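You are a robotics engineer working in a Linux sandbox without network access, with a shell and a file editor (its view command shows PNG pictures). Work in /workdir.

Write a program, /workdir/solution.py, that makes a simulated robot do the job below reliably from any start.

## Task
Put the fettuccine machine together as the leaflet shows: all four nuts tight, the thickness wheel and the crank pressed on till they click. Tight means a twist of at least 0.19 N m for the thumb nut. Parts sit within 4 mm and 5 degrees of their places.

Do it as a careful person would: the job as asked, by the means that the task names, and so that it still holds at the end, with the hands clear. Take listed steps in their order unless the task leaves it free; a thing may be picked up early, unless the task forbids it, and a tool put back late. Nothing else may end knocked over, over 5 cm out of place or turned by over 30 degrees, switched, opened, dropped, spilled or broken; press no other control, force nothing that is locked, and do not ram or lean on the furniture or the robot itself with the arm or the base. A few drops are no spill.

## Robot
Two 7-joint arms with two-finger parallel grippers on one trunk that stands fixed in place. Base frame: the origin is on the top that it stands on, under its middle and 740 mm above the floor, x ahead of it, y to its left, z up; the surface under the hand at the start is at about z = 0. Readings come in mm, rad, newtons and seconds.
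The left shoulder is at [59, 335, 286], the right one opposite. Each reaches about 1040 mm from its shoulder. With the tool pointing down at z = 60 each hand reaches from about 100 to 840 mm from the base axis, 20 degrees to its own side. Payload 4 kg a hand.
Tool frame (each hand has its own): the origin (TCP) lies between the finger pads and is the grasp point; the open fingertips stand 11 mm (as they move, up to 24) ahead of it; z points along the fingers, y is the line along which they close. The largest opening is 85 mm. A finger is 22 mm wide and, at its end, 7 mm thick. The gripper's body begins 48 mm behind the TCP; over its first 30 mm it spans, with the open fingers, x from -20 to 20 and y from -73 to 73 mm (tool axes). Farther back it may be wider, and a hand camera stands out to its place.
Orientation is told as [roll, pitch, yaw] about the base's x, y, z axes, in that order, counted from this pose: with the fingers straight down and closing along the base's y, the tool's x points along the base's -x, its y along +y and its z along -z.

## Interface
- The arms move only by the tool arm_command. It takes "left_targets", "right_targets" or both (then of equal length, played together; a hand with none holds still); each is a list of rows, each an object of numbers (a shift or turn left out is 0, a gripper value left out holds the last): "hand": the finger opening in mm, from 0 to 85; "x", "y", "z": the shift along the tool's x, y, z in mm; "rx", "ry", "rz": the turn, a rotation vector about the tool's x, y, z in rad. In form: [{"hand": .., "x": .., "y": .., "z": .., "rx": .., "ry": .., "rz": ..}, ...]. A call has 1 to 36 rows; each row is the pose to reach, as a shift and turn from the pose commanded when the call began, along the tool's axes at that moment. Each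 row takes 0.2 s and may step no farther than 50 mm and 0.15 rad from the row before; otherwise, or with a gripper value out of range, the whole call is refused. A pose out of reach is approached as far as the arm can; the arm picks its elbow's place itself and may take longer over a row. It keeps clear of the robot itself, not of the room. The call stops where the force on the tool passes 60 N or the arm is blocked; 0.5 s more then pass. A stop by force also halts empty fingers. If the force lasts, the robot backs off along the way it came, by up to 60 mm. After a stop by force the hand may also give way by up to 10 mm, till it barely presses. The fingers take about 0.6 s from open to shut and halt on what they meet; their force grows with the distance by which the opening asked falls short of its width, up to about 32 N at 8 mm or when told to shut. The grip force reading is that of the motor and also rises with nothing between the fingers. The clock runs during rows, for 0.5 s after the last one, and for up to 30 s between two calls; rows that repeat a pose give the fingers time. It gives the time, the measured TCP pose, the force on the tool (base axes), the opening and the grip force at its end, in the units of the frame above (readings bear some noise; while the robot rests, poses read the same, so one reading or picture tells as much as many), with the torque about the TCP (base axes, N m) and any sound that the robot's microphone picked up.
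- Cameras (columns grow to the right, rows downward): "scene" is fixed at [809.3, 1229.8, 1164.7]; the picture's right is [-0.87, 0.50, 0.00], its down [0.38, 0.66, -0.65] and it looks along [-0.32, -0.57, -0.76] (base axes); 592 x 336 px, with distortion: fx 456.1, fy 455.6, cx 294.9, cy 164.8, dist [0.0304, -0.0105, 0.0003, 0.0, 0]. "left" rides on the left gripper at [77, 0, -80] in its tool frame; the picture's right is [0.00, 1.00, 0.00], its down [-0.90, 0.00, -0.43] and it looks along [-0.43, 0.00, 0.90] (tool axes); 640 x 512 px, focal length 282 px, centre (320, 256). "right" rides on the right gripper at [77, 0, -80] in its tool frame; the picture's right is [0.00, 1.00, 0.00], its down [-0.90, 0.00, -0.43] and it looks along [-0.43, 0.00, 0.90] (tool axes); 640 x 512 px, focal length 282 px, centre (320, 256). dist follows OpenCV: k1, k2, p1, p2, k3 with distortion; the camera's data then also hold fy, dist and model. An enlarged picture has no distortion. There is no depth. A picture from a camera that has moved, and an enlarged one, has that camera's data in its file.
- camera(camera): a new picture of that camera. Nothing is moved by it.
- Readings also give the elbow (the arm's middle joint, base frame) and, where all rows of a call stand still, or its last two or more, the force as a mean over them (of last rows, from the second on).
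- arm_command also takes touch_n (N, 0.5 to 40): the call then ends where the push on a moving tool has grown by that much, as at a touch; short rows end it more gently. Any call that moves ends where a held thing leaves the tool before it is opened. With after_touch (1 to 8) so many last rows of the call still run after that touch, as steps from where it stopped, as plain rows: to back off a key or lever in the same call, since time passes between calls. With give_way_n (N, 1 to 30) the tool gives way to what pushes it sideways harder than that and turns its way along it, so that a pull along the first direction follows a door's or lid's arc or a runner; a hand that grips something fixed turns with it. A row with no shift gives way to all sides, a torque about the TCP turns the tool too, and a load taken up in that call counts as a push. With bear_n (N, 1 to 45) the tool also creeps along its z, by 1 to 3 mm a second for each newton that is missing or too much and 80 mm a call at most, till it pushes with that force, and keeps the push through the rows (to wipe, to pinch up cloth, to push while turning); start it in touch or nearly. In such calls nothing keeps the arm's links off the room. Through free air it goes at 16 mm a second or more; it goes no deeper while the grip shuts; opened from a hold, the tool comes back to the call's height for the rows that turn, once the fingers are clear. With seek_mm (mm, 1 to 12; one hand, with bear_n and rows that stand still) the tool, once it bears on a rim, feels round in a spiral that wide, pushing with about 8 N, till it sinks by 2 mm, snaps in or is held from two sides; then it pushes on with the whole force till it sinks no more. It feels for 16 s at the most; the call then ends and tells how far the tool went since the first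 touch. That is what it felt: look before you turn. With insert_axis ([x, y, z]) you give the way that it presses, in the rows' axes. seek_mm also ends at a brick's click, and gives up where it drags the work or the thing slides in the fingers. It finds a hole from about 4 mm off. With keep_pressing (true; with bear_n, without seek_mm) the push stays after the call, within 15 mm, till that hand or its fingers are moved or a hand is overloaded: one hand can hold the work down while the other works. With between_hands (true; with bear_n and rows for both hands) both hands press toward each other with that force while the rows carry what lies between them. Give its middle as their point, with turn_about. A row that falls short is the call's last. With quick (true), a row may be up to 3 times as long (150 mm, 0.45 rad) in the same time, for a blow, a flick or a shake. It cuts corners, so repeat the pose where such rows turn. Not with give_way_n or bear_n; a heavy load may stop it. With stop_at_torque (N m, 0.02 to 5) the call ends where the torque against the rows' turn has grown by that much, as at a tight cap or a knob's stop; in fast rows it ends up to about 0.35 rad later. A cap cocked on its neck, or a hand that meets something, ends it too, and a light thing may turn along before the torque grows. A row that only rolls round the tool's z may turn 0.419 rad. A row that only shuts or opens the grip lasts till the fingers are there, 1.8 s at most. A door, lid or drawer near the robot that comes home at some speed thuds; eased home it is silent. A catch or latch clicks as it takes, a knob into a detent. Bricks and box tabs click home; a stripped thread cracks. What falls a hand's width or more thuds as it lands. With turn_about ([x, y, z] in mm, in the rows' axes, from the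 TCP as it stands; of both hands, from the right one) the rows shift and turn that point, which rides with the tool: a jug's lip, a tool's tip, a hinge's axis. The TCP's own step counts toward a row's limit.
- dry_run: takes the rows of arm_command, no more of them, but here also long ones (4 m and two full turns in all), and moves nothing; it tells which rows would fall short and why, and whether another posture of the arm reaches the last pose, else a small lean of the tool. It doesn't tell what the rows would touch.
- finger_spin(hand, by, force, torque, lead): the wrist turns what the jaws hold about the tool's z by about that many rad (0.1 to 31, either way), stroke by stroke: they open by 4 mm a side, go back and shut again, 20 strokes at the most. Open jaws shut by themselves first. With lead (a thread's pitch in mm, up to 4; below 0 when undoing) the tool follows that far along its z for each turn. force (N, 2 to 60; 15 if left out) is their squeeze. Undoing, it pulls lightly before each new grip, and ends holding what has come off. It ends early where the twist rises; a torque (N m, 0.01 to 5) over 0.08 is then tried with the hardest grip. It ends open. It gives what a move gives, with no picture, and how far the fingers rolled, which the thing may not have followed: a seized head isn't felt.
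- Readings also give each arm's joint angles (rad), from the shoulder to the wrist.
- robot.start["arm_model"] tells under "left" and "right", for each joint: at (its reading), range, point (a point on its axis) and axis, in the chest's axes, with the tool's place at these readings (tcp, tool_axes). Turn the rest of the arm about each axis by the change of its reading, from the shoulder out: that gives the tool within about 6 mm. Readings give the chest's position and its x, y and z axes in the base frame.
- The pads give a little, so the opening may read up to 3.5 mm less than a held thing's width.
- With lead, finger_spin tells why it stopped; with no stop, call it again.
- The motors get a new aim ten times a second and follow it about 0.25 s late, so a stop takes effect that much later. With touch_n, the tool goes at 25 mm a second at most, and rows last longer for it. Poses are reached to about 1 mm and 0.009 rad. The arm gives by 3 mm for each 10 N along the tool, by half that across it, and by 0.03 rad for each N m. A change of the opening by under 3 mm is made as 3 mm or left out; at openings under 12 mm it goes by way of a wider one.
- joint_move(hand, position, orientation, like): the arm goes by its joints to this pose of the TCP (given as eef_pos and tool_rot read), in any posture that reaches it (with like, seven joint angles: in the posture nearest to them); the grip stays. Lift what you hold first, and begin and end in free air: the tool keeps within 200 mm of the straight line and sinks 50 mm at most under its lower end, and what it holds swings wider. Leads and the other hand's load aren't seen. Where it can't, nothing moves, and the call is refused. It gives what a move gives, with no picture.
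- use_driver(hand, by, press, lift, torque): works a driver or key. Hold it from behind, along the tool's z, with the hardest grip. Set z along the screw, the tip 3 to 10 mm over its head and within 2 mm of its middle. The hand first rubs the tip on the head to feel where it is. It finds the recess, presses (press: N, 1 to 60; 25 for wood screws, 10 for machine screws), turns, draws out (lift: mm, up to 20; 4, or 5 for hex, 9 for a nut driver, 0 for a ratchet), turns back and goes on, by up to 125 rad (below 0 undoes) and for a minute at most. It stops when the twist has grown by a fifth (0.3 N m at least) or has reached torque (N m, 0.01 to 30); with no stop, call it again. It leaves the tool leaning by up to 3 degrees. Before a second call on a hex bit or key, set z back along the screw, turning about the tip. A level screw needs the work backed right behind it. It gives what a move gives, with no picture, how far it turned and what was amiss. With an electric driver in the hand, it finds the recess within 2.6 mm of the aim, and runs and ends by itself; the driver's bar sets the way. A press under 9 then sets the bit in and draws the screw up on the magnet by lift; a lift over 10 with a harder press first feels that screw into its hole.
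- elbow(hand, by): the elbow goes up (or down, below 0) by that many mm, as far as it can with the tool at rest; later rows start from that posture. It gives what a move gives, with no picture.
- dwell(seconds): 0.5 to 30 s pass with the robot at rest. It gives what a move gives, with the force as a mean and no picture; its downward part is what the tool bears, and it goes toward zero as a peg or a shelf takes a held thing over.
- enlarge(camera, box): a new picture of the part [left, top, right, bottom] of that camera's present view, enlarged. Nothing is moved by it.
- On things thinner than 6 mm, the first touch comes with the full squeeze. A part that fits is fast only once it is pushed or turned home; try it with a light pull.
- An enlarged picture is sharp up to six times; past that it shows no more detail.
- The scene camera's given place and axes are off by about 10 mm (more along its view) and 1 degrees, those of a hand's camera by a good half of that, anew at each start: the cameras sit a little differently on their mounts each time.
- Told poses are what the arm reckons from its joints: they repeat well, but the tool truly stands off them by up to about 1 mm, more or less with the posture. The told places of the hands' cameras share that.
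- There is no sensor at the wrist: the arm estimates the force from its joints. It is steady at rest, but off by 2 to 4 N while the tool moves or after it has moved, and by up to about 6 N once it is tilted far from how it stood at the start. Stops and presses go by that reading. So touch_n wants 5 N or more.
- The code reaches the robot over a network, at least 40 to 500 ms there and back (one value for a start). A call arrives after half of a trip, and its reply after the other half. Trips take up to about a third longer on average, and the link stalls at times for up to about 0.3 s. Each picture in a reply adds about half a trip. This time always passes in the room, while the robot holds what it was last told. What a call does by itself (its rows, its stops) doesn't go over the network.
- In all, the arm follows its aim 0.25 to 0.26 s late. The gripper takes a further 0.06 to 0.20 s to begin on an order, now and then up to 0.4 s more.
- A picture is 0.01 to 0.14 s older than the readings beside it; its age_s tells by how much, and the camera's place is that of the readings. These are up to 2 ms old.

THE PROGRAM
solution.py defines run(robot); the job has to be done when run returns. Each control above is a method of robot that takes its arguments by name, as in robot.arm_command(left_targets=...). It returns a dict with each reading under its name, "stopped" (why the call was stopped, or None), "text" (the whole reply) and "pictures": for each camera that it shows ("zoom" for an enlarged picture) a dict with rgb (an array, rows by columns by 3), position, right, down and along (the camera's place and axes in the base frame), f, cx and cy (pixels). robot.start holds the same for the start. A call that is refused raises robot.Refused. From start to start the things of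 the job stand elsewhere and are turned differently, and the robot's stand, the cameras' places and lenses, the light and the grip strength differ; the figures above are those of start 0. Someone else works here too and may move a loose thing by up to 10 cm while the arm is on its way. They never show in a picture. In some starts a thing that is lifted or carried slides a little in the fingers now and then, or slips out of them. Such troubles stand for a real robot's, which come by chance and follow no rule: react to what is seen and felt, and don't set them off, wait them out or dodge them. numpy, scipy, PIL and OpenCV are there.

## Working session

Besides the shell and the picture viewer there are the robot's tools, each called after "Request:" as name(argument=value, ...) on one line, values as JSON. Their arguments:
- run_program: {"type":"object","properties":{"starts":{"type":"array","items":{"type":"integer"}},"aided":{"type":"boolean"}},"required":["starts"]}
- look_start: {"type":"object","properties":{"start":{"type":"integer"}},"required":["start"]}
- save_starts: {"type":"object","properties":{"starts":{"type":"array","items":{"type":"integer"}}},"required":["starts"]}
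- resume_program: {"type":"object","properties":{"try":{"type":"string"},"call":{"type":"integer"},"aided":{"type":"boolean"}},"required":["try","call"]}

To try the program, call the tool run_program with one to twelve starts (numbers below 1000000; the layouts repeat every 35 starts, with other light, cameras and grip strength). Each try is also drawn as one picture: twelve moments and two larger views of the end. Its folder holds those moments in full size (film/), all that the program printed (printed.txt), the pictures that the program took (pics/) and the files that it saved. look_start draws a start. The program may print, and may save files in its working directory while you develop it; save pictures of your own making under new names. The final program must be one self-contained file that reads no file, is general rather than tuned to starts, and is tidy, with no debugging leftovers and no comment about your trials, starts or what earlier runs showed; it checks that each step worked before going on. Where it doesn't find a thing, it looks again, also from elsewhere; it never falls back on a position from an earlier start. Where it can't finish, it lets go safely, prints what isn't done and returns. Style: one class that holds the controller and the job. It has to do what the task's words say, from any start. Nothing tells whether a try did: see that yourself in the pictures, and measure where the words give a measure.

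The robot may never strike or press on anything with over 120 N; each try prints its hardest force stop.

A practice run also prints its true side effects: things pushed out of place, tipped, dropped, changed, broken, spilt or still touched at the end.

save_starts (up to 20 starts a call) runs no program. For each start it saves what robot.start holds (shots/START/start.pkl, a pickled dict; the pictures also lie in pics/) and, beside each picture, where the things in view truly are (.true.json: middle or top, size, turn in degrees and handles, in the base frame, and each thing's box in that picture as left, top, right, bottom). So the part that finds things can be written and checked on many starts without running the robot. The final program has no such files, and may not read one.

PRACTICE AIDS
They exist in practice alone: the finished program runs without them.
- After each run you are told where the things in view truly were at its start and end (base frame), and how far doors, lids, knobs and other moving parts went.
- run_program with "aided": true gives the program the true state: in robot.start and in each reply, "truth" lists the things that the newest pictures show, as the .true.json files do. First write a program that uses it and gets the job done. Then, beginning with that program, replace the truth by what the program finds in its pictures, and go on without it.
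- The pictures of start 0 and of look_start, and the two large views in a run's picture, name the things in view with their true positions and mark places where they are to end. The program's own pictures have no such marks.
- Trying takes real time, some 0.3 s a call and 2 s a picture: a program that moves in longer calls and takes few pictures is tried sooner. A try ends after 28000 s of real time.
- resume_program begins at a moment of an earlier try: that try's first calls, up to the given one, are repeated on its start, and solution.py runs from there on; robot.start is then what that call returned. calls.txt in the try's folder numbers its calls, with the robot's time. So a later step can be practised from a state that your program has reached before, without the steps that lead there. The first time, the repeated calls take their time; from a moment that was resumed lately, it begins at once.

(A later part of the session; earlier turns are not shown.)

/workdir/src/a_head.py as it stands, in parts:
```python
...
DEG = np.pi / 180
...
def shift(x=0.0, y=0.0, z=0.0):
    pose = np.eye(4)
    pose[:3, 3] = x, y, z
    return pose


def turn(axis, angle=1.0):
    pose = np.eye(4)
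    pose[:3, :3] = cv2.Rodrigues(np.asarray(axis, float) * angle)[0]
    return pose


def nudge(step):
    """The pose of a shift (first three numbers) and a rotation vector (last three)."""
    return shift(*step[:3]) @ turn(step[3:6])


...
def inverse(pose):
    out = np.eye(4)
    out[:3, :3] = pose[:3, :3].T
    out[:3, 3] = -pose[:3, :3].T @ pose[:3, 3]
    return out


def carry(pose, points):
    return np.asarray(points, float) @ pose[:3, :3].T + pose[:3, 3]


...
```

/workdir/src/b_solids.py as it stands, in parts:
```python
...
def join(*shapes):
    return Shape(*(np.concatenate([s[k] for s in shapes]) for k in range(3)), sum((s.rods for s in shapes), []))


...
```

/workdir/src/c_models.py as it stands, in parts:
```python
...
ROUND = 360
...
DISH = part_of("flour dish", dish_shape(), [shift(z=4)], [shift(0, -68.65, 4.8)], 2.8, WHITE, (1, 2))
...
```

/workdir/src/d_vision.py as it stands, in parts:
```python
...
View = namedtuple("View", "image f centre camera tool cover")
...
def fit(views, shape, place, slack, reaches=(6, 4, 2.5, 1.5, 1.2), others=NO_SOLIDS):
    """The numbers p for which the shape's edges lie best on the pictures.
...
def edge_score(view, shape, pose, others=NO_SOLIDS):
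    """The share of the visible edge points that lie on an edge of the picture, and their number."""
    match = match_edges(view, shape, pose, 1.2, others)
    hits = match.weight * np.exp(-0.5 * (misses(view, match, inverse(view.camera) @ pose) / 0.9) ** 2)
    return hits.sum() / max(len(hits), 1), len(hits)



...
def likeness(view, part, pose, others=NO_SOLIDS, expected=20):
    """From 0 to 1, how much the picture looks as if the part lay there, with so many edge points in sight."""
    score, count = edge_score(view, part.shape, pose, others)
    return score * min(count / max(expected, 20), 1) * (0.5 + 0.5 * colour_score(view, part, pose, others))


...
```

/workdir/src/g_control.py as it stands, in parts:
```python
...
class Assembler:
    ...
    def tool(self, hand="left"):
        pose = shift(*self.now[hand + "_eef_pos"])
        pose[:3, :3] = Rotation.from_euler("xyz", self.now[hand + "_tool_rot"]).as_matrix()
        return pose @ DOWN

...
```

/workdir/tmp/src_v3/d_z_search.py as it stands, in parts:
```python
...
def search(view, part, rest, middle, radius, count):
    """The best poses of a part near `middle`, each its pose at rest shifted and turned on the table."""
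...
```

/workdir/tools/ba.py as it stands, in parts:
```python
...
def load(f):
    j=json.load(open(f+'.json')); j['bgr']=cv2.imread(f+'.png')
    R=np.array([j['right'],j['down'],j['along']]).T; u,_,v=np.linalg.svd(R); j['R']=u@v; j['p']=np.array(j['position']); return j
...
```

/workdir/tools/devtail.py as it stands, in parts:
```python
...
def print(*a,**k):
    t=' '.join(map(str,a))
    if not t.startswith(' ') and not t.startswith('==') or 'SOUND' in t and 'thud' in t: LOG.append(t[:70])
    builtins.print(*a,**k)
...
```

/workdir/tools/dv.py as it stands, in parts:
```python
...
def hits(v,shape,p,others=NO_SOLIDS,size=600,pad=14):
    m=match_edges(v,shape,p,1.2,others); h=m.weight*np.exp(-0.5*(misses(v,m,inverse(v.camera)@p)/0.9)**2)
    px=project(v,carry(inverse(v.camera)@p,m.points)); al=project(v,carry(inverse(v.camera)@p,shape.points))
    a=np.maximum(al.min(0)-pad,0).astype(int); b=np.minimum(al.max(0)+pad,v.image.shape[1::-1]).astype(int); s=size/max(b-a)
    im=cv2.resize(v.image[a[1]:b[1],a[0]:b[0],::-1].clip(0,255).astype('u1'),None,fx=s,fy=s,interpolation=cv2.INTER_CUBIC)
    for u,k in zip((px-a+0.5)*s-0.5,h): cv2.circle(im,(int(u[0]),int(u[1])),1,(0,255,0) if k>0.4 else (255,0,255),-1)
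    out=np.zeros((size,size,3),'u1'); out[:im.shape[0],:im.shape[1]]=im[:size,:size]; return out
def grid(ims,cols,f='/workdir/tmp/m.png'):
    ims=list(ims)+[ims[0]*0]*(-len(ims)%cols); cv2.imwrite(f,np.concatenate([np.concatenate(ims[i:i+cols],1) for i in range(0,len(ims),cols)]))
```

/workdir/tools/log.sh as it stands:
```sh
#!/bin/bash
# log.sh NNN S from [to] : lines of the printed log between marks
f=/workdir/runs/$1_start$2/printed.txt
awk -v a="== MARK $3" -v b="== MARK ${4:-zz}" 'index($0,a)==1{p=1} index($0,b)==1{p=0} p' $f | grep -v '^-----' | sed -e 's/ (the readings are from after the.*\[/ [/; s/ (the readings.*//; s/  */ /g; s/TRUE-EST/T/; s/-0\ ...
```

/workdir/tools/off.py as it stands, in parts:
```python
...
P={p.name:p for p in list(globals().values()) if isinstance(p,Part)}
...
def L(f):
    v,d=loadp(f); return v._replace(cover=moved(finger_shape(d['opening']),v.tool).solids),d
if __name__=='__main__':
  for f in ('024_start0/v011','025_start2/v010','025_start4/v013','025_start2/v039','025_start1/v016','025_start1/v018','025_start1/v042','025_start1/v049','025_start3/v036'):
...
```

Request:
run_program(starts=[0,3,5,6,7,8,9,10], aided=true)

```text
start 0: the program ran to its end; ended at 1970 s after 617 calls; force stops 0; side effects: none; picture: runs/026_start0/film.png
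truly, at the start (base frame, mm): pasta machine frame middle [342.0, 351.0, 75.0], turned 159.0 degrees; long grooved roller middle [377.0, 39.0, 24.0], turned 174.0 degrees; short grooved roller middle [471.0, 24.0, 24.0], turned 173.0 degrees; smooth roller middle [424.0, 26.0, 24.0], turned 173.0 degrees; smooth roller middle [330.0, 29.0, 24.0], turned 173.0 degrees; scraper comb middle [290.0, 31.0, 32.0], turned 88.0 degrees; feed chute middle [229.0, 33.0, 51.0], turned 88.0 degrees; flour dish middle [293.0, 703.0, 13.0], turned 99.0 degrees; bearing bar middle [307.0, 545.0, 11.0], turned 90.0 degrees; bearing bar middle [307.0, 600.0, 11.0], turned 90.0 degrees; thumb nut middle [430.0, 545.0, 13.0], turned 90.0 degrees; thumb nut middle [430.0, 600.0, 13.0], turned 90.0 degrees; thumb nut middle [482.0, 545.0, 13.0], turned 90.0 degrees; thumb nut middle [482.0, 600.0, 13.0], turned 90.0 degrees; thickness wheel middle [457.0, 767.0, 14.0], turned 90.0 degrees; hand crank middle [448.0, 690.0, 14.0], turned 180.0 degrees
truly, at the end (base frame, mm): pasta machine frame middle [326.0, 319.0, 75.0], turned 97.0 degrees; long grooved roller middle [362.0, 355.0, 102.0], turned 7.0 degrees; short grooved roller middle [338.0, 341.0, 102.0], turned -172.0 degrees; smooth roller middle [282.0, 335.0, 102.0], turned -172.0 degrees; smooth roller middle [308.0, 339.0, 102.0], turned -172.0 degrees; scraper comb middle [384.0, 348.0, 110.0], turned 97.0 degrees; feed chute middle [232.0, 329.0, 141.0], turned 97.0 degrees; flour dish middle [323.0, 339.0, 21.0], turned 97.0 degrees; bearing bar middle [311.0, 426.0, 132.0], turned 97.0 degrees; bearing bar middle [333.0, 253.0, 132.0], turned 97.0 degrees; thumb nut middle [233.0, 416.0, 147.0], turned 140.0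 degrees; thumb nut middle [413.0, 264.0, 147.0], turned 152.0 degrees; thumb nut middle [391.0, 436.0, 147.0], turned 149.0 degrees; thumb nut middle [254.0, 244.0, 147.0], turned 96.0 degrees; thickness wheel middle [338.0, 219.0, 135.0], turned -168.0 degrees; hand crank middle [351.0, 491.0, 61.0], turned -137.0 degrees
tilt 100
  v092 spot crank 0.45 [256.7 429.2 148.9] [ 72.1 -64.7 -64.7] TRUE-EST [ 56.5 100.  -87.9] tilt 100
crank: the fingers do not get at it
FAILED fourth find
                                                                                                                                                                                                                                                                                                                                                                                                                                                                                                                                                                                                                                                                                                                                                                                                                                                                                                                                                                                                                                                                                                                                                                                                                                                                                                                                                                                                                                                                                                                                                                                                                                                                                                                                                                                                                                                                                                                                                                                     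                                                                                                                                                                                                                                                                                                   .
crank: it is no longer where it was | crank: it does not sit in its place | crank: the fingers do not get at it | FAILED fourth find

start 3: the program ran to its end; ended at 2115 s after 670 calls; force stops 0; side effects: none; picture: runs/026_start3/film.png
truly, at the start (base frame, mm): pasta machine frame middle [368.0, 341.0, 75.0], turned -11.0 degrees; long grooved roller middle [382.0, 25.0, 24.0], turned 176.0 degrees; short grooved roller middle [476.0, 14.0, 24.0], turned 175.0 degrees; smooth roller middle [429.0, 14.0, 24.0], turned 175.0 degrees; smooth roller middle [335.0, 13.0, 24.0], turned 175.0 degrees; scraper comb middle [295.0, 13.0, 32.0], turned 90.0 degrees; feed chute middle [234.0, 13.0, 51.0], turned 90.0 degrees; flour dish middle [290.0, 722.0, 13.0], turned 90.0 degrees; bearing bar middle [307.0, 545.0, 11.0], turned 90.0 degrees; bearing bar middle [307.0, 600.0, 11.0], turned 90.0 degrees; thumb nut middle [430.0, 545.0, 13.0], turned 90.0 degrees; thumb nut middle [430.0, 600.0, 13.0], turned 90.0 degrees; thumb nut middle [482.0, 545.0, 13.0], turned 90.0 degrees; thumb nut middle [482.0, 600.0, 13.0], turned 90.0 degrees; thickness wheel middle [440.0, 770.0, 14.0], turned 34.0 degrees; hand crank middle [448.0, 690.0, 14.0], turned 180.0 degrees
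truly, at the end (base frame, mm): pasta machine frame middle [337.0, 312.0, 75.0], turned 91.0 degrees; long grooved roller middle [377.0, 343.0, 102.0], turned 1.0 degrees; short grooved roller middle [351.0, 334.0, 102.0], turned -178.0 degrees; smooth roller middle [321.0, 333.0, 102.0], turned -178.0 degrees; smooth roller middle [296.0, 334.0, 102.0], turned -178.0 degrees; scraper comb middle [398.0, 334.0, 110.0], turned 91.0 degrees; feed chute middle [245.0, 331.0, 141.0], turned 91.0 degrees; flour dish middle [337.0, 333.0, 21.0], turned 90.0 degrees; bearing bar middle [336.0, 419.0, 132.0], turned 91.0 degrees; bearing bar middle [339.0, 246.0, 132.0], turned 90.0 degrees; thumb nut middle [258.0, 245.0, 147.0], turned 143.0 degrees; thumb nut middle [418.0, 247.0, 147.0], turned 144.0 degrees; thumb nut middle [416.0, 421.0, 147.0], turned 143.0 degrees; thumb nut middle [256.0, 419.0, 147.0], turned 143.0 degrees; thickness wheel middle [338.0, 211.0, 135.0], turned 125.0 degrees; hand crank middle [377.0, 474.0, 67.0], turned 0.0 degrees
1.   -0.3 -10.4] tilt 104
  [642] feel left 3.7 press_crank [-2.4, -7.0, 5.3]
  [648] feel left 13.9 press_crank [-1.3, 0.8, 0.7]
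   [664] SOUND ['heard: snap']
   press True 17
ALL DONE
                                                                                                                                                                                                                                                                                                                                                                                                                                                                                                                                                                                                                                                                                                                                                                                                                                                                                                                                                                                                                                                                                                                                                                                                                                                                                                                                                                                                                                                                                                                                                                                                                                                                                                                                                                                                                                                                                                                                                                                                                                                                                                                                                                                                                                                                                        .
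flour dish: it does not go in | flour dish: it does not go in | crank: it is no longer where it was | ALL DONE

start 5: the program ran to its end; ended at 1322 s after 422 calls; force stops 0; side effects: none; picture: runs/026_start5/film.png
truly, at the start (base frame, mm): pasta machine frame middle [416.0, 339.0, 75.0], turned 70.0 degrees; long grooved roller middle [363.0, 8.0, 24.0], turned 166.0 degrees; short grooved roller middle [454.0, -19.0, 24.0], turned 166.0 degrees; smooth roller middle [407.0, -11.0, 24.0], turned 166.0 degrees; smooth roller middle [314.0, 4.0, 24.0], turned 166.0 degrees; scraper comb middle [275.0, 10.0, 32.0], turned 81.0 degrees; feed chute middle [215.0, 20.0, 51.0], turned 81.0 degrees; flour dish middle [294.0, 722.0, 13.0], turned 89.0 degrees; bearing bar middle [308.0, 544.0, 11.0], turned 89.0 degrees; bearing bar middle [309.0, 599.0, 11.0], turned 89.0 degrees; thumb nut middle [431.0, 542.0, 13.0], turned 89.0 degrees; thumb nut middle [432.0, 597.0, 13.0], turned 89.0 degrees; thumb nut middle [483.0, 541.0, 13.0], turned 89.0 degrees; thumb nut middle [484.0, 596.0, 13.0], turned 89.0 degrees; thickness wheel middle [438.0, 788.0, 14.0], turned -138.0 degrees; hand crank middle [452.0, 687.0, 14.0], turned 179.0 degrees
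truly, at the end (base frame, mm): pasta machine frame middle [350.0, 313.0, 75.0], turned 86.0 degrees; long grooved roller middle [393.0, 343.0, 102.0], turned 177.0 degrees; short grooved roller middle [367.0, 334.0, 102.0], turned 176.0 degrees; smooth roller middle [311.0, 337.0, 102.0], turned 177.0 degrees; smooth roller middle [338.0, 337.0, 102.0], turned 176.0 degrees; scraper comb middle [413.0, 329.0, 110.0], turned 86.0 degrees; feed chute middle [215.0, 20.0, 51.0], turned 81.0 degrees; flour dish middle [352.0, 334.0, 21.0], turned 86.0 degrees; bearing bar middle [358.0, 421.0, 132.0], turned 85.0 degrees; bearing bar middle [345.0, 248.0, 132.0], turned 86.0 degrees; thumb nut middle [288.0, 179.0, 13.0], turned 147.0 degrees; thumb nut middle [425.0, 241.0, 147.0], turned 140.0 degrees; thumb nut middle [483.0, 541.0, 13.0], turned 89.0 degrees; thumb nut middle [279.0, 427.0, 147.0], turned 139.0 degrees; thickness wheel middle [438.0, 788.0, 14.0], turned -138.0 degrees; hand crank middle [452.0, 687.0, 14.0], turned 179.0 degrees
5.8 117.8] [-0.  0.  0.] TRUE-EST [-25.8  21.2  20.5] tilt 0
thumb nut: the fingers do not get at it
FAILED fourth find
                                                                                                                                                                                                                                                                                                                                                                                                                                                                                                                                                                                                                                                                                                                                                                                                                                                                                                                                                                                                                                                                                                                                                                                                                                                            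                                                                                                                                                                                                                                                                                                                                                                                                                                                                                                                                                                                                                                                                                                                                                                                                                                                                                                                                                                                                                            .
   [408] SOUND ['heard: thud'] | thumb nut: it does not sit in its place | thumb nut: the fingers do not get at it | thumb nut: the fingers do not get at it | FAILED fourth find

start 6: the program ran to its end; ended at 89 s after 26 calls; force stops 0; side effects: pm frame is still touched; picture: runs/026_start6/film.png
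truly, at the start (base frame, mm): pasta machine frame middle [270.0, 247.0, 75.0], turned -65.0 degrees; long grooved roller middle [275.0, -64.0, 24.0], turned 175.0 degrees; short grooved roller middle [369.0, -76.0, 24.0], turned 175.0 degrees; smooth roller middle [322.0, -76.0, 24.0], turned 175.0 degrees; smooth roller middle [228.0, -76.0, 24.0], turned 175.0 degrees; scraper comb middle [188.0, -75.0, 32.0], turned 90.0 degrees; feed chute middle [127.0, -75.0, 51.0], turned 90.0 degrees; flour dish middle [190.0, 622.0, 13.0], turned 90.0 degrees; bearing bar middle [207.0, 445.0, 11.0], turned 90.0 degrees; bearing bar middle [207.0, 500.0, 11.0], turned 90.0 degrees; thumb nut middle [330.0, 445.0, 13.0], turned 90.0 degrees; thumb nut middle [330.0, 500.0, 13.0], turned 90.0 degrees; thumb nut middle [382.0, 445.0, 13.0], turned 90.0 degrees; thumb nut middle [382.0, 500.0, 13.0], turned 90.0 degrees; thickness wheel middle [377.0, 688.0, 14.0], turned -84.0 degrees; hand crank middle [348.0, 590.0, 14.0], turned 180.0 degrees
truly, at the end (base frame, mm): pasta machine frame middle [429.0, 224.0, 72.0], turned 9.0 degrees; long grooved roller middle [275.0, -64.0, 24.0], turned 175.0 degrees; short grooved roller middle [369.0, -76.0, 24.0], turned 175.0 degrees; smooth roller middle [322.0, -76.0, 24.0], turned 175.0 degrees; smooth roller middle [228.0, -76.0, 24.0], turned 175.0 degrees; scraper comb middle [188.0, -75.0, 32.0], turned 90.0 degrees; feed chute middle [127.0, -75.0, 51.0], turned 90.0 degrees; flour dish middle [190.0, 622.0, 13.0], turned 90.0 degrees; bearing bar middle [207.0, 445.0, 11.0], turned 90.0 degrees; bearing bar middle [207.0, 500.0, 11.0], turned 90.0 degrees; thumb nut middle [330.0, 445.0, 13.0], turned 90.0 degrees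; thumb nut middle [330.0, 500.0, 13.0], turned 90.0 degrees; thumb nut middle [382.0, 445.0, 13.0], turned 90.0 degrees; thumb nut middle [382.0, 500.0, 13.0], turned 90.0 degrees; thickness wheel middle [377.0, 688.0, 14.0], turned -84.0 degrees; hand crank middle [348.0, 590.0, 14.0], turned 180.0 degrees
in row 21 (left hand): the held thing left the tool; the commanded pose is now the measured one [330.  161.1 118.8]
FAILED stopped in row 21 (left hand): the held thing left the tool; the commanded pose is now the measured one
                                                                                                                                                                                                                                                                                                                                                                                                                                                                                                                                                                                                                                                                                                                                                                                                                                                                                                                                                                                                                                                                                                                                                                                                                                                                                                                                                                                                                                                                                                                                                                                                                                                                                                                                                                                                                                                                                                                                       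                                                                                                                                                                                                                                                                                                                                                 .
FAILED stopped in row 21 (left hand): the held thing left the tool; th

start 7: the program ran to its end; ended at 336 s after 143 calls; force stops 0; side effects: pm dish is still touched; picture: runs/026_start7/film.png
truly, at the start (base frame, mm): pasta machine frame middle [290.0, 289.0, 75.0], turned -174.0 degrees; long grooved roller middle [337.0, -20.0, 24.0], turned 168.0 degrees; short grooved roller middle [429.0, -44.0, 24.0], turned 167.0 degrees; smooth roller middle [382.0, -38.0, 24.0], turned 167.0 degrees; smooth roller middle [289.0, -25.0, 24.0], turned 167.0 degrees; scraper comb middle [250.0, -20.0, 32.0], turned 82.0 degrees; feed chute middle [189.0, -12.0, 51.0], turned 82.0 degrees; flour dish middle [247.0, 650.0, 13.0], turned -174.0 degrees; bearing bar middle [257.0, 495.0, 11.0], turned 90.0 degrees; bearing bar middle [257.0, 550.0, 11.0], turned 90.0 degrees; thumb nut middle [380.0, 495.0, 13.0], turned 90.0 degrees; thumb nut middle [380.0, 550.0, 13.0], turned 90.0 degrees; thumb nut middle [432.0, 495.0, 13.0], turned 90.0 degrees; thumb nut middle [432.0, 550.0, 13.0], turned 90.0 degrees; thickness wheel middle [420.0, 715.0, 14.0], turned 90.0 degrees; hand crank middle [398.0, 640.0, 14.0], turned 180.0 degrees
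truly, at the end (base frame, mm): pasta machine frame middle [316.0, 311.0, 75.0], turned 104.0 degrees; long grooved roller middle [337.0, -20.0, 24.0], turned 168.0 degrees; short grooved roller middle [429.0, -44.0, 24.0], turned 167.0 degrees; smooth roller middle [382.0, -38.0, 24.0], turned 167.0 degrees; smooth roller middle [289.0, -25.0, 24.0], turned 167.0 degrees; scraper comb middle [250.0, -20.0, 32.0], turned 82.0 degrees; feed chute middle [189.0, -12.0, 51.0], turned 82.0 degrees; flour dish middle [329.0, 334.0, 216.0], turned -79.0 degrees; bearing bar middle [257.0, 495.0, 11.0], turned 90.0 degrees; bearing bar middle [257.0, 550.0, 11.0], turned 90.0 degrees; thumb nut middle [380.0, 495.0, 13.0], turned 90.0 degrees; thumb nut middle [380.0, 550.0, 13.0], turned 90.0 degrees; thumb nut middle [432.0, 495.0, 13.0], turned 90.0 degrees; thumb nut middle [432.0, 550.0, 13.0], turned 90.0 degrees; thickness wheel middle [420.0, 715.0, 14.0], turned 90.0 degrees; hand crank middle [398.0, 640.0, 14.0], turned 180.0 degrees
                                                                                                                                                                                                                                                                                                                                                                                                                                                                                                                                                                                                                                                                                                                                                                                                                                                                                                                                                                                                                                                                                                                                                                                                                                                                                                                                                                                              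                                                                                                                                                                                                                                                                                                                                                                                                                                                                                                                                                                                                                                                                                                                                                                                                                                                    .
flour dish: something is in its way | flour dish: it does not go in | flour dish: something is in its way | flour dish: something is in its way | flour dish: something is in its way | flour dish: the frame has moved | flour dish: something is in its way | flour dish: something is in its way | FAILED the flour dish could not be fitted

start 8: the program ran to its end; ended at 2183 s after 668 calls; force stops 0; side effects: none; picture: runs/026_start8/film.png
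truly, at the start (base frame, mm): pasta machine frame middle [340.0, 343.0, 75.0], turned -12.0 degrees; long grooved roller middle [359.0, 35.0, 24.0], turned 175.0 degrees; short grooved roller middle [453.0, 21.0, 24.0], turned 174.0 degrees; smooth roller middle [406.0, 22.0, 24.0], turned 174.0 degrees; smooth roller middle [312.0, 24.0, 24.0], turned 174.0 degrees; scraper comb middle [272.0, 25.0, 32.0], turned 89.0 degrees; feed chute middle [211.0, 26.0, 51.0], turned 89.0 degrees; flour dish middle [290.0, 722.0, 13.0], turned 90.0 degrees; bearing bar middle [307.0, 545.0, 11.0], turned 90.0 degrees; bearing bar middle [307.0, 600.0, 11.0], turned 90.0 degrees; thumb nut middle [430.0, 545.0, 13.0], turned 90.0 degrees; thumb nut middle [430.0, 600.0, 13.0], turned 90.0 degrees; thumb nut middle [482.0, 545.0, 13.0], turned 90.0 degrees; thumb nut middle [482.0, 600.0, 13.0], turned 90.0 degrees; thickness wheel middle [494.0, 833.0, 10.0], turned 127.0 degrees; hand crank middle [448.0, 690.0, 14.0], turned 180.0 degrees
truly, at the end (base frame, mm): pasta machine frame middle [338.0, 319.0, 75.0], turned 91.0 degrees; long grooved roller middle [378.0, 351.0, 102.0], turned 1.0 degrees; short grooved roller middle [352.0, 341.0, 102.0], turned -178.0 degrees; smooth roller middle [297.0, 339.0, 102.0], turned -178.0 degrees; smooth roller middle [323.0, 340.0, 102.0], turned -178.0 degrees; scraper comb middle [399.0, 341.0, 110.0], turned 91.0 degrees; feed chute middle [246.0, 338.0, 141.0], turned 91.0 degrees; flour dish middle [337.0, 339.0, 21.0], turned 91.0 degrees; bearing bar middle [336.0, 426.0, 132.0], turned 91.0 degrees; bearing bar middle [338.0, 253.0, 132.0], turned 91.0 degrees; thumb nut middle [259.0, 251.0, 147.0], turned 130.0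 degrees; thumb nut middle [419.0, 254.0, 147.0], turned 133.0 degrees; thumb nut middle [416.0, 428.0, 147.0], turned 133.0 degrees; thumb nut middle [256.0, 425.0, 147.0], turned 130.0 degrees; thickness wheel middle [340.0, 218.0, 135.0], turned 129.0 degrees; hand crank middle [393.0, 481.0, 60.0], turned -37.0 degrees
5.5  25.6] [ 69.6 -68.7 -68.7] TRUE-EST [ 9.6 87.1 34.4] tilt 106
crank: the fingers do not get at it
FAILED fourth find
                                                                                                                                                                                                                                                                                                                                                                                                                                                                                                                                                                                                                                                                                                                                                                                                                                                                                                                                                                                                                                                                                                                                                                                                                                                                                                                                                                                                                                                                                                                                                                                                                                                                                                                                                                                                                                                                                                                                                                                                                                  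                                                                                                                                                                                                                                                      .
bearing bar: it is no longer where it was | crank: it does not sit in its place | crank: it is no longer where it was | crank: the fingers do not get at it | FAILED fourth find

start 9: the program ran to its end; ended at 293 s after 134 calls; force stops 0; side effects: pm dish is still touched; picture: runs/026_start9/film.png
truly, at the start (base frame, mm): pasta machine frame middle [379.0, 338.0, 75.0], turned 32.0 degrees; long grooved roller middle [365.0, 6.0, 24.0], turned 169.0 degrees; short grooved roller middle [457.0, -17.0, 24.0], turned 168.0 degrees; smooth roller middle [410.0, -11.0, 24.0], turned 168.0 degrees; smooth roller middle [317.0, 1.0, 24.0], turned 168.0 degrees; scraper comb middle [277.0, 6.0, 32.0], turned 83.0 degrees; feed chute middle [217.0, 13.0, 51.0], turned 83.0 degrees; flour dish middle [272.0, 696.0, 13.0], turned -88.0 degrees; bearing bar middle [307.0, 545.0, 11.0], turned 90.0 degrees; bearing bar middle [307.0, 600.0, 11.0], turned 90.0 degrees; thumb nut middle [430.0, 545.0, 13.0], turned 90.0 degrees; thumb nut middle [430.0, 600.0, 13.0], turned 90.0 degrees; thumb nut middle [482.0, 545.0, 13.0], turned 90.0 degrees; thumb nut middle [482.0, 600.0, 13.0], turned 90.0 degrees; thickness wheel middle [334.0, 834.0, 10.0], turned -72.0 degrees; hand crank middle [448.0, 690.0, 14.0], turned 180.0 degrees
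truly, at the end (base frame, mm): pasta machine frame middle [343.0, 316.0, 75.0], turned 90.0 degrees; long grooved roller middle [365.0, 6.0, 24.0], turned 169.0 degrees; short grooved roller middle [457.0, -17.0, 24.0], turned 168.0 degrees; smooth roller middle [410.0, -11.0, 24.0], turned 168.0 degrees; smooth roller middle [317.0, 1.0, 24.0], turned 168.0 degrees; scraper comb middle [277.0, 6.0, 32.0], turned 83.0 degrees; feed chute middle [217.0, 13.0, 51.0], turned 83.0 degrees; flour dish middle [365.0, 339.0, 231.0], turned -89.0 degrees; bearing bar middle [307.0, 545.0, 11.0], turned 90.0 degrees; bearing bar middle [307.0, 600.0, 11.0], turned 90.0 degrees; thumb nut middle [430.0, 545.0, 13.0], turned 90.0 degrees; thumb nut middle [430.0, 600.0, 13.0], turned 90.0 degrees; thumb nut middle [482.0, 545.0, 13.0], turned 90.0 degrees; thumb nut middle [482.0, 600.0, 13.0], turned 90.0 degrees; thickness wheel middle [334.0, 834.0, 10.0], turned -72.0 degrees; hand crank middle [448.0, 690.0, 14.0], turned 180.0 degrees
                                                                                                                                                                                                                                                                                                                                                                                                                                                                                                                                                                                                                                                                                                                                                                                                                                                                                                                                                                                                                                                                                                                                                                                                                                                                                                                                                                                                     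                                                                                                                                                                                                                                                                                                                                                                                                                                                                                                                                                                                                                                                                                                                                                                                                                                         .
flour dish: it does not go in | flour dish: something is in its way | flour dish: something is in its way | flour dish: something is in its way | flour dish: something is in its way | flour dish: something is in its way | flour dish: something is in its way | flour dish: something is in its way | FAILED the flour dish could not be fitted

start 10: the program ran to its end; ended at 2188 s after 628 calls; force stops 0; side effects: none; picture: runs/026_start10/film.png
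truly, at the start (base frame, mm): pasta machine frame middle [266.0, 337.0, 75.0], turned 113.0 degrees; long grooved roller middle [274.0, 7.0, 24.0], turned 169.0 degrees; short grooved roller middle [366.0, -16.0, 24.0], turned 168.0 degrees; smooth roller middle [319.0, -10.0, 24.0], turned 168.0 degrees; smooth roller middle [226.0, 1.0, 24.0], turned 168.0 degrees; scraper comb middle [186.0, 6.0, 32.0], turned 83.0 degrees; feed chute middle [126.0, 13.0, 51.0], turned 83.0 degrees; flour dish middle [179.0, 712.0, 13.0], turned -172.0 degrees; bearing bar middle [207.0, 545.0, 11.0], turned 90.0 degrees; bearing bar middle [207.0, 600.0, 11.0], turned 90.0 degrees; thumb nut middle [330.0, 545.0, 13.0], turned 90.0 degrees; thumb nut middle [330.0, 600.0, 13.0], turned 90.0 degrees; thumb nut middle [382.0, 545.0, 13.0], turned 90.0 degrees; thumb nut middle [382.0, 600.0, 13.0], turned 90.0 degrees; thickness wheel middle [370.0, 765.0, 14.0], turned 90.0 degrees; hand crank middle [348.0, 690.0, 14.0], turned 180.0 degrees
truly, at the end (base frame, mm): pasta machine frame middle [335.0, 341.0, 75.0], turned 91.0 degrees; long grooved roller middle [376.0, 373.0, 102.0], turned 1.0 degrees; short grooved roller middle [350.0, 363.0, 102.0], turned -178.0 degrees; smooth roller middle [294.0, 363.0, 102.0], turned -178.0 degrees; smooth roller middle [320.0, 363.0, 102.0], turned -178.0 degrees; scraper comb middle [397.0, 363.0, 110.0], turned 91.0 degrees; feed chute middle [243.0, 359.0, 141.0], turned 91.0 degrees; flour dish middle [335.0, 363.0, 21.0], turned -89.0 degrees; bearing bar middle [337.0, 275.0, 132.0], turned 91.0 degrees; bearing bar middle [333.0, 448.0, 132.0], turned 91.0 degrees; thumb nut middle [256.0, 273.0, 147.0], turned 138.0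 degrees; thumb nut middle [416.0, 276.0, 147.0], turned 138.0 degrees; thumb nut middle [413.0, 450.0, 147.0], turned 137.0 degrees; thumb nut middle [253.0, 447.0, 147.0], turned 138.0 degrees; thickness wheel middle [337.0, 240.0, 135.0], turned -179.0 degrees; hand crank middle [365.0, 505.0, 59.0], turned -119.0 degrees
ilt 103
       hover [-0.  -1.9 -0.5  0.   0.1  0. ] z 127.4 ['0.50', '0.20']
crank: it is no longer where it was
FAILED fourth find
                                                                                                                                                                                                                                                                                                                                                                                                                                                                                                                                                                                                                                                                                                                                                                                                                                                                                                                                                                                                                                                                                                                                                                                                                                                                                                                                                                                                                                                                                                                                                                                                                                                                                                                                                                                                                                                                                                                                                                                                                    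                                                                                                                                                                                                                                                                    .
flour dish: it does not go in | crank: it does not sit in its place | crank: it is no longer where it was | crank: it is no longer where it was | FAILED fourth find
```

```bash
cd /workdir && cat > tools/slides.py <<'E'
import sys,re,glob,numpy as np
for f in sorted(glob.glob(f'/workdir/runs/{sys.argv[1]}_start*/printed.txt')):
    part=''; out=[]; allv=[]
    for l in open(f):
        if l.startswith('== MARK'): part=l.split()[2]
        m=re.search(r'(v\d+) hand (\S+) \[(.*?)\].*tilt (\d+) NOM \[(.*?)\]',l)
        if m:
            n=np.array(m[5].split(),float); e=np.array(m[3].split(),float); allv.append(n)
            if np.linalg.norm(n)>2.2 or np.linalg.norm(e[[0,2,4]])>1.5: out.append(f'{part}:{m[1]} s{m[2]} nom{n.round().astype(int).tolist()} t{m[4]} est{e[[0,2,4]].round().astype(int).tolist()}'.replace(', ',','))
    print(f.split('/')[-2],len(allv),np.median(allv,0) if allv else '',' ; '.join(out[:14]))
E
python3 tools/slides.py 026; tools/log.sh 026 7 00 | head -16;  tools/log.sh 026 9 00 | head -16; tools/log.sh 026 5 10 | head -14
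```

```text
026_start0 31 [0.2 0.  0.4] 06:v042 s0.77 nom[2,0,1] t0 est[0,0,0] ; 06:v043 s0.75 nom[2,-1,0] t0 est[0,0,0] ; 08:v053 s0.56 nom[2,1,-1] t0 est[0,0,0] ; 11:v070 s0.36 nom[2,0,0] t0 est[1,-3,0] ; 12:v077 s0.43 nom[1,0,1] t1 est[1,-2,-1] ; 13:v081 s0.50 nom[-2,0,2] t1 est[-1,0,1] ; 13:v082 s0.70 nom[-2,1,2] t0 est[0,0,0]
026_start10 34 [-0.3   0.75  0.45] 00:v011 s0.48 nom[1,0,2] t0 est[-1,-3,-2] ; 13:v083 s0.50 nom[-1,1,1] t1 est[-2,0,1]
026_start3 37 [-0.1  0.   0.4] 00:v012 s0.40 nom[1,-1,0] t0 est[-2,0,-2] ; 00:v017 s0.50 nom[0,0,1] t4 est[1,0,4] ; 09:v063 s0.42 nom[0,0,0] t0 est[2,-1,0] ; 14:v093 s0.45 nom[-2,2,0] t90 est[0,0,0]
026_start5 23 [-0.2 -0.7  0.5] 00:v011 s0.49 nom[-1,-1,2] t0 est[0,0,0] ; 10:v064 s0.28 nom[1,-1,0] t0 est[3,-3,0]
026_start6 0  
026_start7 16 [-2.95 -1.6  19.45] 00:v012 s0.50 nom[0,0,7] t1 est[0,-6,-1] ; 00:v013 s0.71 nom[0,0,6] t0 est[0,0,0] ; 00:v014 s0.35 nom[-1,-1,10] t3 est[-1,-5,-6] ; 00:v015 s0.26 nom[-2,-1,19] t6 est[2,-7,-6] ; 00:v016 s0.42 nom[-2,-2,20] t12 est[0,-1,0] ; 00:v017 s0.37 nom[-3,-1,18] t11 est[0,0,0] ; 00:v018 s0.35 nom[-3,-2,19] t11 est[-1,-1,0] ; 00:v019 s0.45 nom[-4,-1,20] t9 est[1,0,0] ; 00:v020 s0.44 nom[-3,-3,22] t9 est[0,-1,0] ; 00:v021 s0.48 nom[-4,-2,21] t9 est[0,0,0] ; 00:v023 s0.44 nom[-4,-2,24] t9 est[0,-1,0] ; 00:v024 s0.47 nom[-5,-3,25] t9 est[0,-1,0] ; 00:v025 s0.47 nom[-4,-2,24] t8 est[0,0,0] ; 00:v026 s0.48 nom[-4,-3,24] t8 est[0,0,0]
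026_start8 31 [ 0.1  0.  -0.4] 09:v061 s0.38 nom[0,-1,-2] t1 est[-2,-1,1] ; 10:v066 s0.36 nom[1,-1,-1] t1 est[-2,-1,0] ; 10:v067 s0.47 nom[1,0,-2] t1 est[0,0,0] ; 11:v072 s0.38 nom[0,0,0] t0 est[2,-4,0] ; 13:v086 s0.53 nom[0,0,2] t1 est[-1,-3,0] ; 13:v087 s0.71 nom[0,1,2] t1 est[0,0,0] ; 14:v091 s0.62 nom[1,2,-2] t90 est[0,0,0] ; 14:v092 s0.59 nom[1,2,-2] t90 est[0,0,0]
026_start9 17 [1.2 0.  1.1] 00:v012 s0.28 nom[1,0,1] t1 est[-1,-5,-7]
== MARK 00 flour dish call 31 t 99.3
 v008 spot flour dish 0.90 [247.7 650.4 3.5] [0 0 6.3] T [-0.7 -0.4 0.7] tilt 0
 hover [-0.1 0.1 0.5 0 0 0.1] z 4.0 ['0.84', '0.67']
 v010 hand 0.65 [-0.6 0 -0.9 -0.7 0 0.5] T [-0.2 -0.2 0.1] tilt 1 NOM [0.7 0.4 0.9]
 v010 frame 0.59 n641 [-0.9 0 -0.4 0 ]
 v011 hand 0.68 [ 0.2 -0.2 0 0 0 -0.2] T [-0.2 0.4 0.1] tilt 0 NOM [-0.1 0.1 0.8]
 v011 frame 0.60 n548 [ 0.1 -0.1 -0.3 -0.1]
 [57] feel left 3.4 set_dish [3.2, 1.7, 6.5]
flour dish: something is in its way
 v012 hand 0.50 [-0.3 -0.4 -5.7 -0.8 -0.8 0 ] T [-0.6 -0.2 0 ] tilt 1 NOM [0.3 0.2 6.6]
 v012 frame 0.57 n623 [ 0.2 0.2 -0.2 0.3]
 v013 hand 0.71 [-0.1 0 0.2 0.2 0 0 ] T [-0.4 0.6 0.2] tilt 0 NOM [-0.4 0 6.1]
 v013 frame 0.64 n730 [-0.4 0.4 -0.3 -0.1]
 v014 hand 0.35 [-1.1 0.4 -5.2 0.3 -6.1 -0.2] T [0.4 2.7 1.9] tilt 3 NOM [-1. -0.8 9.6]
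 [72] feel left 5.0 set_dish [0.1, 0.3, 0.8]
 [74] feel left 5.7 set_dish [0.3, 1.6, 1.1]
== MARK 00 flour dish call 32 t 98.6
 v008 spot flour dish 0.92 [271.6 697.1 3.7] [ 0 0 92.1] T [ 0.4 -1.1 0.4] tilt 0
 hover [-0.6 -0.3 0.3 0 0 0.1] z 4.0 ['0.67', '0.88']
 v010 hand 0.62 [-0.4 -0.7 -0.8 -0.7 0 0.4] T [-0.8 -0.3 0.3] tilt 1 NOM [0.6 0.2 0.6]
 v010 frame 0.56 n480 [-0.1 0.3 0 0.2]
 v011 hand 0.58 [-0.4 -0.2 -0.1 -0.1 0 0.3] T [-0.6 -0.7 0 ] tilt 0 NOM [ 1.4 -0.2 1.1]
 v011 frame 0.59 n675 [-0.3 0.4 -0.3 0 ]
 v012 hand 0.28 [-0.8 0.6 -5.1 0.3 -7.1 -0.1] T [-0.3 1.9 5.4] tilt 1 NOM [0.8 0 0.7]
 [61] feel left 5.2 set_dish [-0.4, -1.5, -2.1]
 [63] feel left 7.5 set_dish [1.6, -2.8, 1.1]
flour dish: it does not go in
 v013 hand 0.48 [-0.7 0.2 0.8 0.7 0 0.6] T [-0.1 3. 4.1] tilt 7 NOM [ 0.9 -0.1 1. ]
 v013 frame 0.65 n411 [ 2.2 0 -0.2 0.6]
 v014 hand 0.40 [ 0.4 0.1 -0.1 -0.1 0 -0.3] T [-0.2 2.2 4. ] tilt 8 NOM [1.3 0 1.2]
 v014 frame 0.59 n402 [ 0.4 -0.5 0.2 0.2]
 [73] feel left 21.8 set_dish [0.8, -2.6, 1.3]
== MARK 10 thumb nut call 381 t 1234.0
 v061 spot thumb nut 0.68 [429.4 541.5 3.3] [ 0 0 -0.] T [1.7 0.5 1. ] tilt 0
 hover [ 0.4 0.4 0.9 0 0 0 ] z 4.3 ['0.63', '0.48']
 v063 hand 0.32 [ 0 -0.1 0 0 0 0 ] T [ 0.9 -0.6 0.6] tilt 0 NOM [ 0.5 -1. -0.6]
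 v063 frame 0.54 n815 [ 1. 1.1 -0.2 0 ]
 v064 hand 0.28 [ 3. 0.2 -3.2 0 0 0 ] T [ 0.4 -3.8 3.1] tilt 0 NOM [ 0.7 -0.6 0.1]
 v064 frame 0.48 n821 [ 0.5 0 -0.2 0.1]
 [407] feel left 1.7 lower [-1.2, -1.0, 7.5]
 [408] SOUND ['heard: thud']
 v065 frame 0.57 n480 [-0.4 -0.7 0.1 -0.1]
 v065 inspect thumb nut 0.11 [ 0.1 0.4 0.2 -0.2 0 0 ] T [ 23. -74.6 -135. ] tilt 90
thumb nut: it does not sit in its place
 v066 spot thumb nut 0.41 [304.9 405.8 117.9] [0 0 0.] T [-25.9 21.2 20.4] tilt 0
thumb nut: the fingers do not get at it
```

```bash
cd /workdir && cat > tmp/t.py <<'E'
__name__='x'; exec(open('/workdir/tools/off.py').read())
ims=[]
for f in ('026_start9/v012','026_start3/v012','024_start0/v011','026_start5/v064','026_start8/v072','026_start0/v077'):
    v,d=L('runs/'+f); part=P[d['part']]; h=d['held']
    sl=lambda p: shift(z=18) @ nudge(p) @ shift(z=-18) @ h
    p=fit([v],part.shape,lambda p,_:(v.camera,v.tool@sl(p)),[0.1, 0.5, 0.2, 0.02, 0.002, 0.01],(8,5,3,2,1.5))
    v=v._replace(image=(255*(v.image.clip(0,255)/255)**(1 if part is DISH else 0.6)).astype('f4'))
    ims.append(hits(v,part.shape,v.tool@sl(p),size=460,pad=20))
grid(ims,3)
E
python3 tmp/t.py
```

```text
(no output)
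```

View /workdir/tmp/m.png

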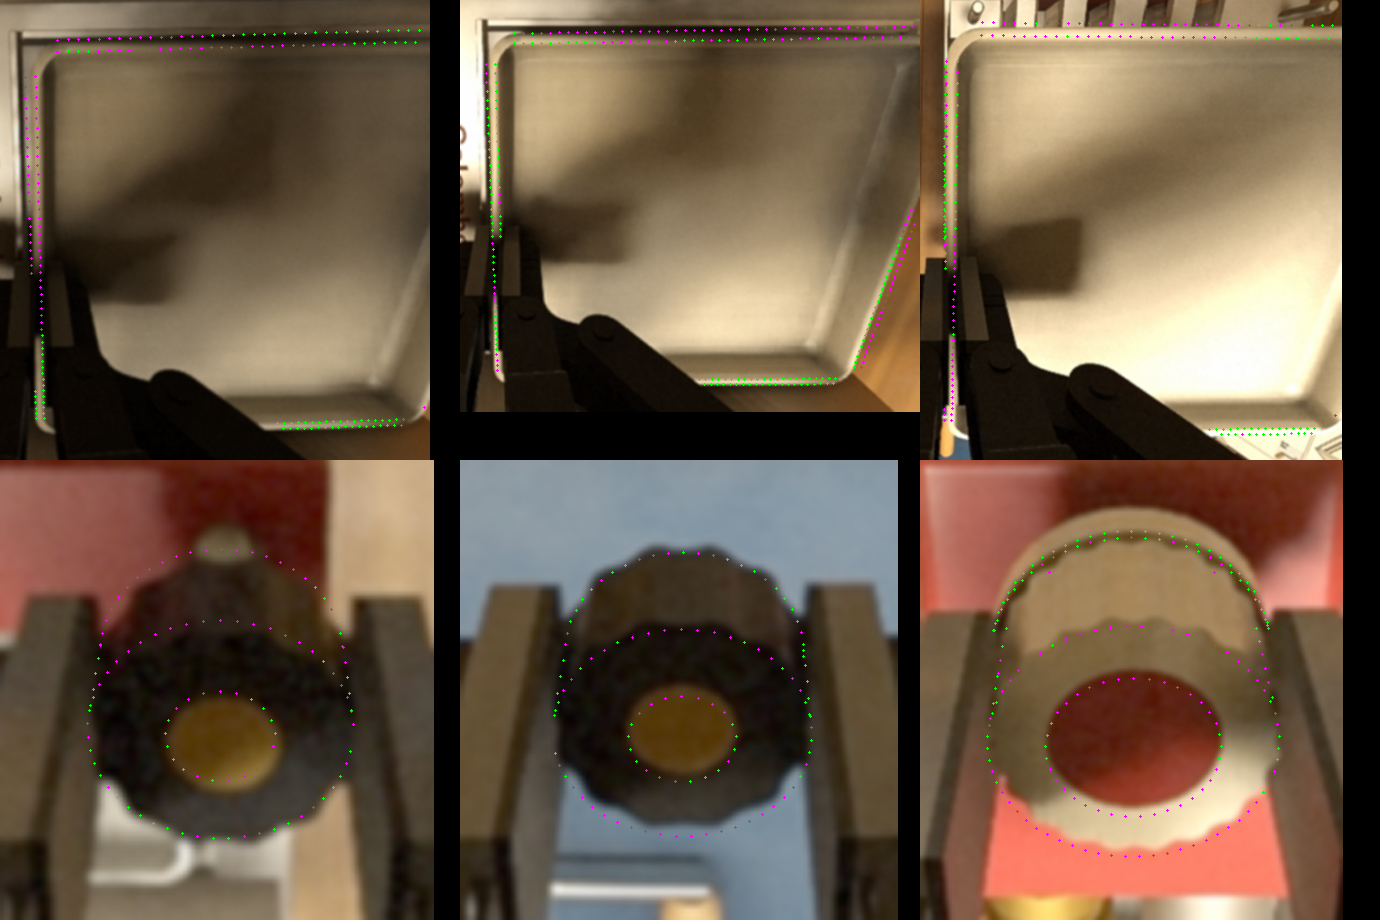

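```bash
cd /workdir && cat > tools/bench_hand.py <<'E'
__name__='x'; exec(open('/workdir/tools/off.py').read())
import re
from multiprocessing import Pool
def truth_err(d,part,pose):
    key=part.name.split()[-1] if 'roller' not in part.name else part.name
    c=carry(pose,(part.shape.points.min(0)+part.shape.points.max(0))/2); ts=[t for t in d['truth'] if key in t['name']]
    t=min(ts,key=lambda t:np.linalg.norm(c-t['centre'])); return t['centre']-c,t
items=[]
for f in sorted(glob.glob('/workdir/runs/02[6-9]_start*/v*.pkl')):
    if not re.search('_(aim|set_dish).pkl',f): continue
    d=pickle.load(open(f,'rb'))
    if d['part'] is None or d.get('held0') is None: continue
    e,t=truth_err(d,P[d['part']],View(*d['view']).tool@d['held0'])
    tl=np.degrees(np.arccos(min(1,abs((View(*d['view']).tool@d['held0'])[2,2]))))
    if np.linalg.norm(e)<3.2 and (t['tilt']>80 and abs(t['tilt']-90)<2 or abs(t['tilt']-tl)<2): items.append(f[:-4])
def shrink(v,k):
    if k==1: return v
    return v._replace(image=cv2.resize(cv2.GaussianBlur(v.image,(0,0),0.45*k),None,fx=1/k,fy=1/k,interpolation=cv2.INTER_AREA),f=v.f/k,centre=(v.centre+0.5)/k-0.5)
def cands(v,part,held,k,sx):
    v=shrink(v,k); down=-v.tool[2,:3]
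    slid=lambda p: shift(*p[2]*down+[p[0],p[1],18])@turn(p[3:])@shift(z=-18)@held
    rnd=part.symmetry[1]==ROUND; out=[]; count=edge_score(v,part.shape,v.tool@held)[1]
    for g in (0,4,8,12):
        for a in ((0,) if rnd else (0,-.08,.08,-.16,.16)):
            s=np.array([0,0,g,0,a,0.]); p=s+fit([v],part.shape,lambda p,_:(v.camera,v.tool@slid(p+s)),[sx,.5,1.5,.02,.001 if rnd else .025,.01],(4,2.5,1.5,1.2))
            out.append(np.r_[likeness(v,part,v.tool@slid(p),expected=count),p])
    return np.array(out)
SC=[(0,0),(6,0),(0,7),(3,-5)]
def work(a):
    f,k,sx=a; v,d=L(f); part=P[d['part']]; down=-v.tool[2,:3]; res=[]
    for g,ang in SC:
        if part.symmetry[1]==ROUND: ang=0
        held=inverse(shift(*g*down+[0,0,18])@turn(Y,ang*DEG)@shift(z=-18))@d['held0']
        res.append((g,ang,cands(v,part,held,k,sx)))
    return f,part.name,res
if sys.argv[1:]:
    k,sx=float(sys.argv[1]),float(sys.argv[2])
    with Pool(2) as p: R=p.map(work,[(f,k,sx) for f in items],4)
    pickle.dump(R,open(f'/workdir/tmp/bh_{sys.argv[1]}_{sys.argv[2]}.pkl','wb')); print(len(R))
E
cat > tools/bench_eval.py <<'E'
import pickle,sys,numpy as np,collections
for fn in sys.argv[1:]:
  R=pickle.load(open(fn,'rb'))
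  for ratio,pen in ((1,0.004),(0.85,0.004),(0.75,0.002)):
    bad=collections.defaultdict(lambda:np.zeros(5,int))
    for f,name,res in R:
        name=name.split()[-1]; bad[name][4]+=1
        for i,(g,ang,c) in enumerate(res):
            size=np.hypot(c[:,3],c[:,5]*57.3); far=size>2.5
            sc=c[:,0]*np.where(far,ratio,1)-pen*size; b=c[sc.argmax()]
            bad[name][i]+= abs(b[3]-g)>2.6 or abs(b[5]*57.3-ang)>2.5 or abs(b[1])>2
    print(fn[-12:],ratio,pen,' '.join(f'{n}{v.tolist()}'.replace(' ','') for n,v in bad.items()))
E
export OMP_NUM_THREADS=1 OPENBLAS_NUM_THREADS=1; time (timeout 280 python3 tools/bench_hand.py 1 0.5; timeout 280 python3 tools/bench_hand.py 2 0.5); python3 tools/bench_eval.py tmp/bh_*.pkl
```

```text
Traceback (most recent call last):
  File "/workdir/tools/bench_hand.py", line 38, in <module>
    with Pool(2) as p: R=p.map(work,[(f,k,sx) for f in items],4)
                         ~~~~~^^^^^^^^^^^^^^^^^^^^^^^^^^^^^^^^^^
_pickle.PicklingError: Can't pickle <function work at 0x7fe4ba9e9a80>: import of module 'x' failed
Traceback (most recent call last):
  File "/workdir/tools/bench_hand.py", line 38, in <module>
    with Pool(2) as p: R=p.map(work,[(f,k,sx) for f in items],4)
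                         ~~~~~^^^^^^^^^^^^^^^^^^^^^^^^^^^^^^^^^^
_pickle.PicklingError: Can't pickle <function work at 0x7fc54ba95a80>: import of module 'x' failed

real	0m2.096s
user	0m1.686s
sys	0m0.354s
Traceback (most recent call last):
  File "/workdir/tools/bench_eval.py", line 3, in <module>
    R=pickle.load(open(fn,'rb'))
                  ~~~~^^^^^^^^^
FileNotFoundError: [Errno 2] No such file or directory: 'tmp/bh_*.pkl'
```

```bash
cd /workdir && python3 - <<'E'
s=open('tools/off.py').read(); open('tools/off.py','w').write(s[:s.index("if __name__")])
s=open('tools/bench_hand.py').read(); open('tools/bench_hand.py','w').write(s.replace("__name__='x'; ",""))
E
export OMP_NUM_THREADS=1 OPENBLAS_NUM_THREADS=1; time (timeout 280 python3 tools/bench_hand.py 1 0.5 2>&1 | tail -3; timeout 280 python3 tools/bench_hand.py 2 0.5 2>&1 | tail -3); python3 tools/bench_eval.py tmp/bh_*.pkl
```

```text
172
172
bh_1_0.5.pkl 1 0.004 dish[16,3,12,6,40] roller[0,0,0,0,40] comb[0,2,4,8,10] bar[0,0,0,0,20] nut[0,0,0,0,38] wheel[0,0,0,0,8] chute[0,0,0,0,8] crank[0,0,0,1,8]
bh_1_0.5.pkl 0.85 0.004 dish[0,4,13,29,40] roller[0,0,0,2,40] comb[0,8,10,9,10] bar[0,0,1,0,20] nut[0,0,0,0,38] wheel[0,0,0,0,8] chute[0,0,0,0,8] crank[0,0,0,2,8]
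bh_1_0.5.pkl 0.75 0.002 dish[0,12,23,40,40] roller[0,2,1,7,40] comb[0,8,10,9,10] bar[0,0,0,0,20] nut[0,0,0,0,38] wheel[0,0,0,0,8] chute[0,0,1,1,8] crank[0,0,0,3,8]
bh_2_0.5.pkl 1 0.004 dish[14,10,18,10,40] roller[0,1,1,0,40] comb[0,4,4,8,10] bar[0,0,1,0,20] nut[0,0,0,0,38] wheel[0,0,0,0,8] chute[0,0,0,0,8] crank[0,0,0,0,8]
bh_2_0.5.pkl 0.85 0.004 dish[1,14,27,38,40] roller[0,3,1,7,40] comb[0,10,10,10,10] bar[0,0,1,0,20] nut[0,0,0,0,38] wheel[0,0,0,0,8] chute[0,0,0,1,8] crank[0,0,4,2,8]
bh_2_0.5.pkl 0.75 0.002 dish[0,28,37,40,40] roller[0,12,3,21,40] comb[0,10,10,10,10] bar[0,2,2,12,20] nut[0,0,0,0,38] wheel[0,0,0,0,8] chute[0,0,0,4,8] crank[0,0,7,5,8]
real	5m7.200s
user	9m57.227s
sys	0m1.538s
```

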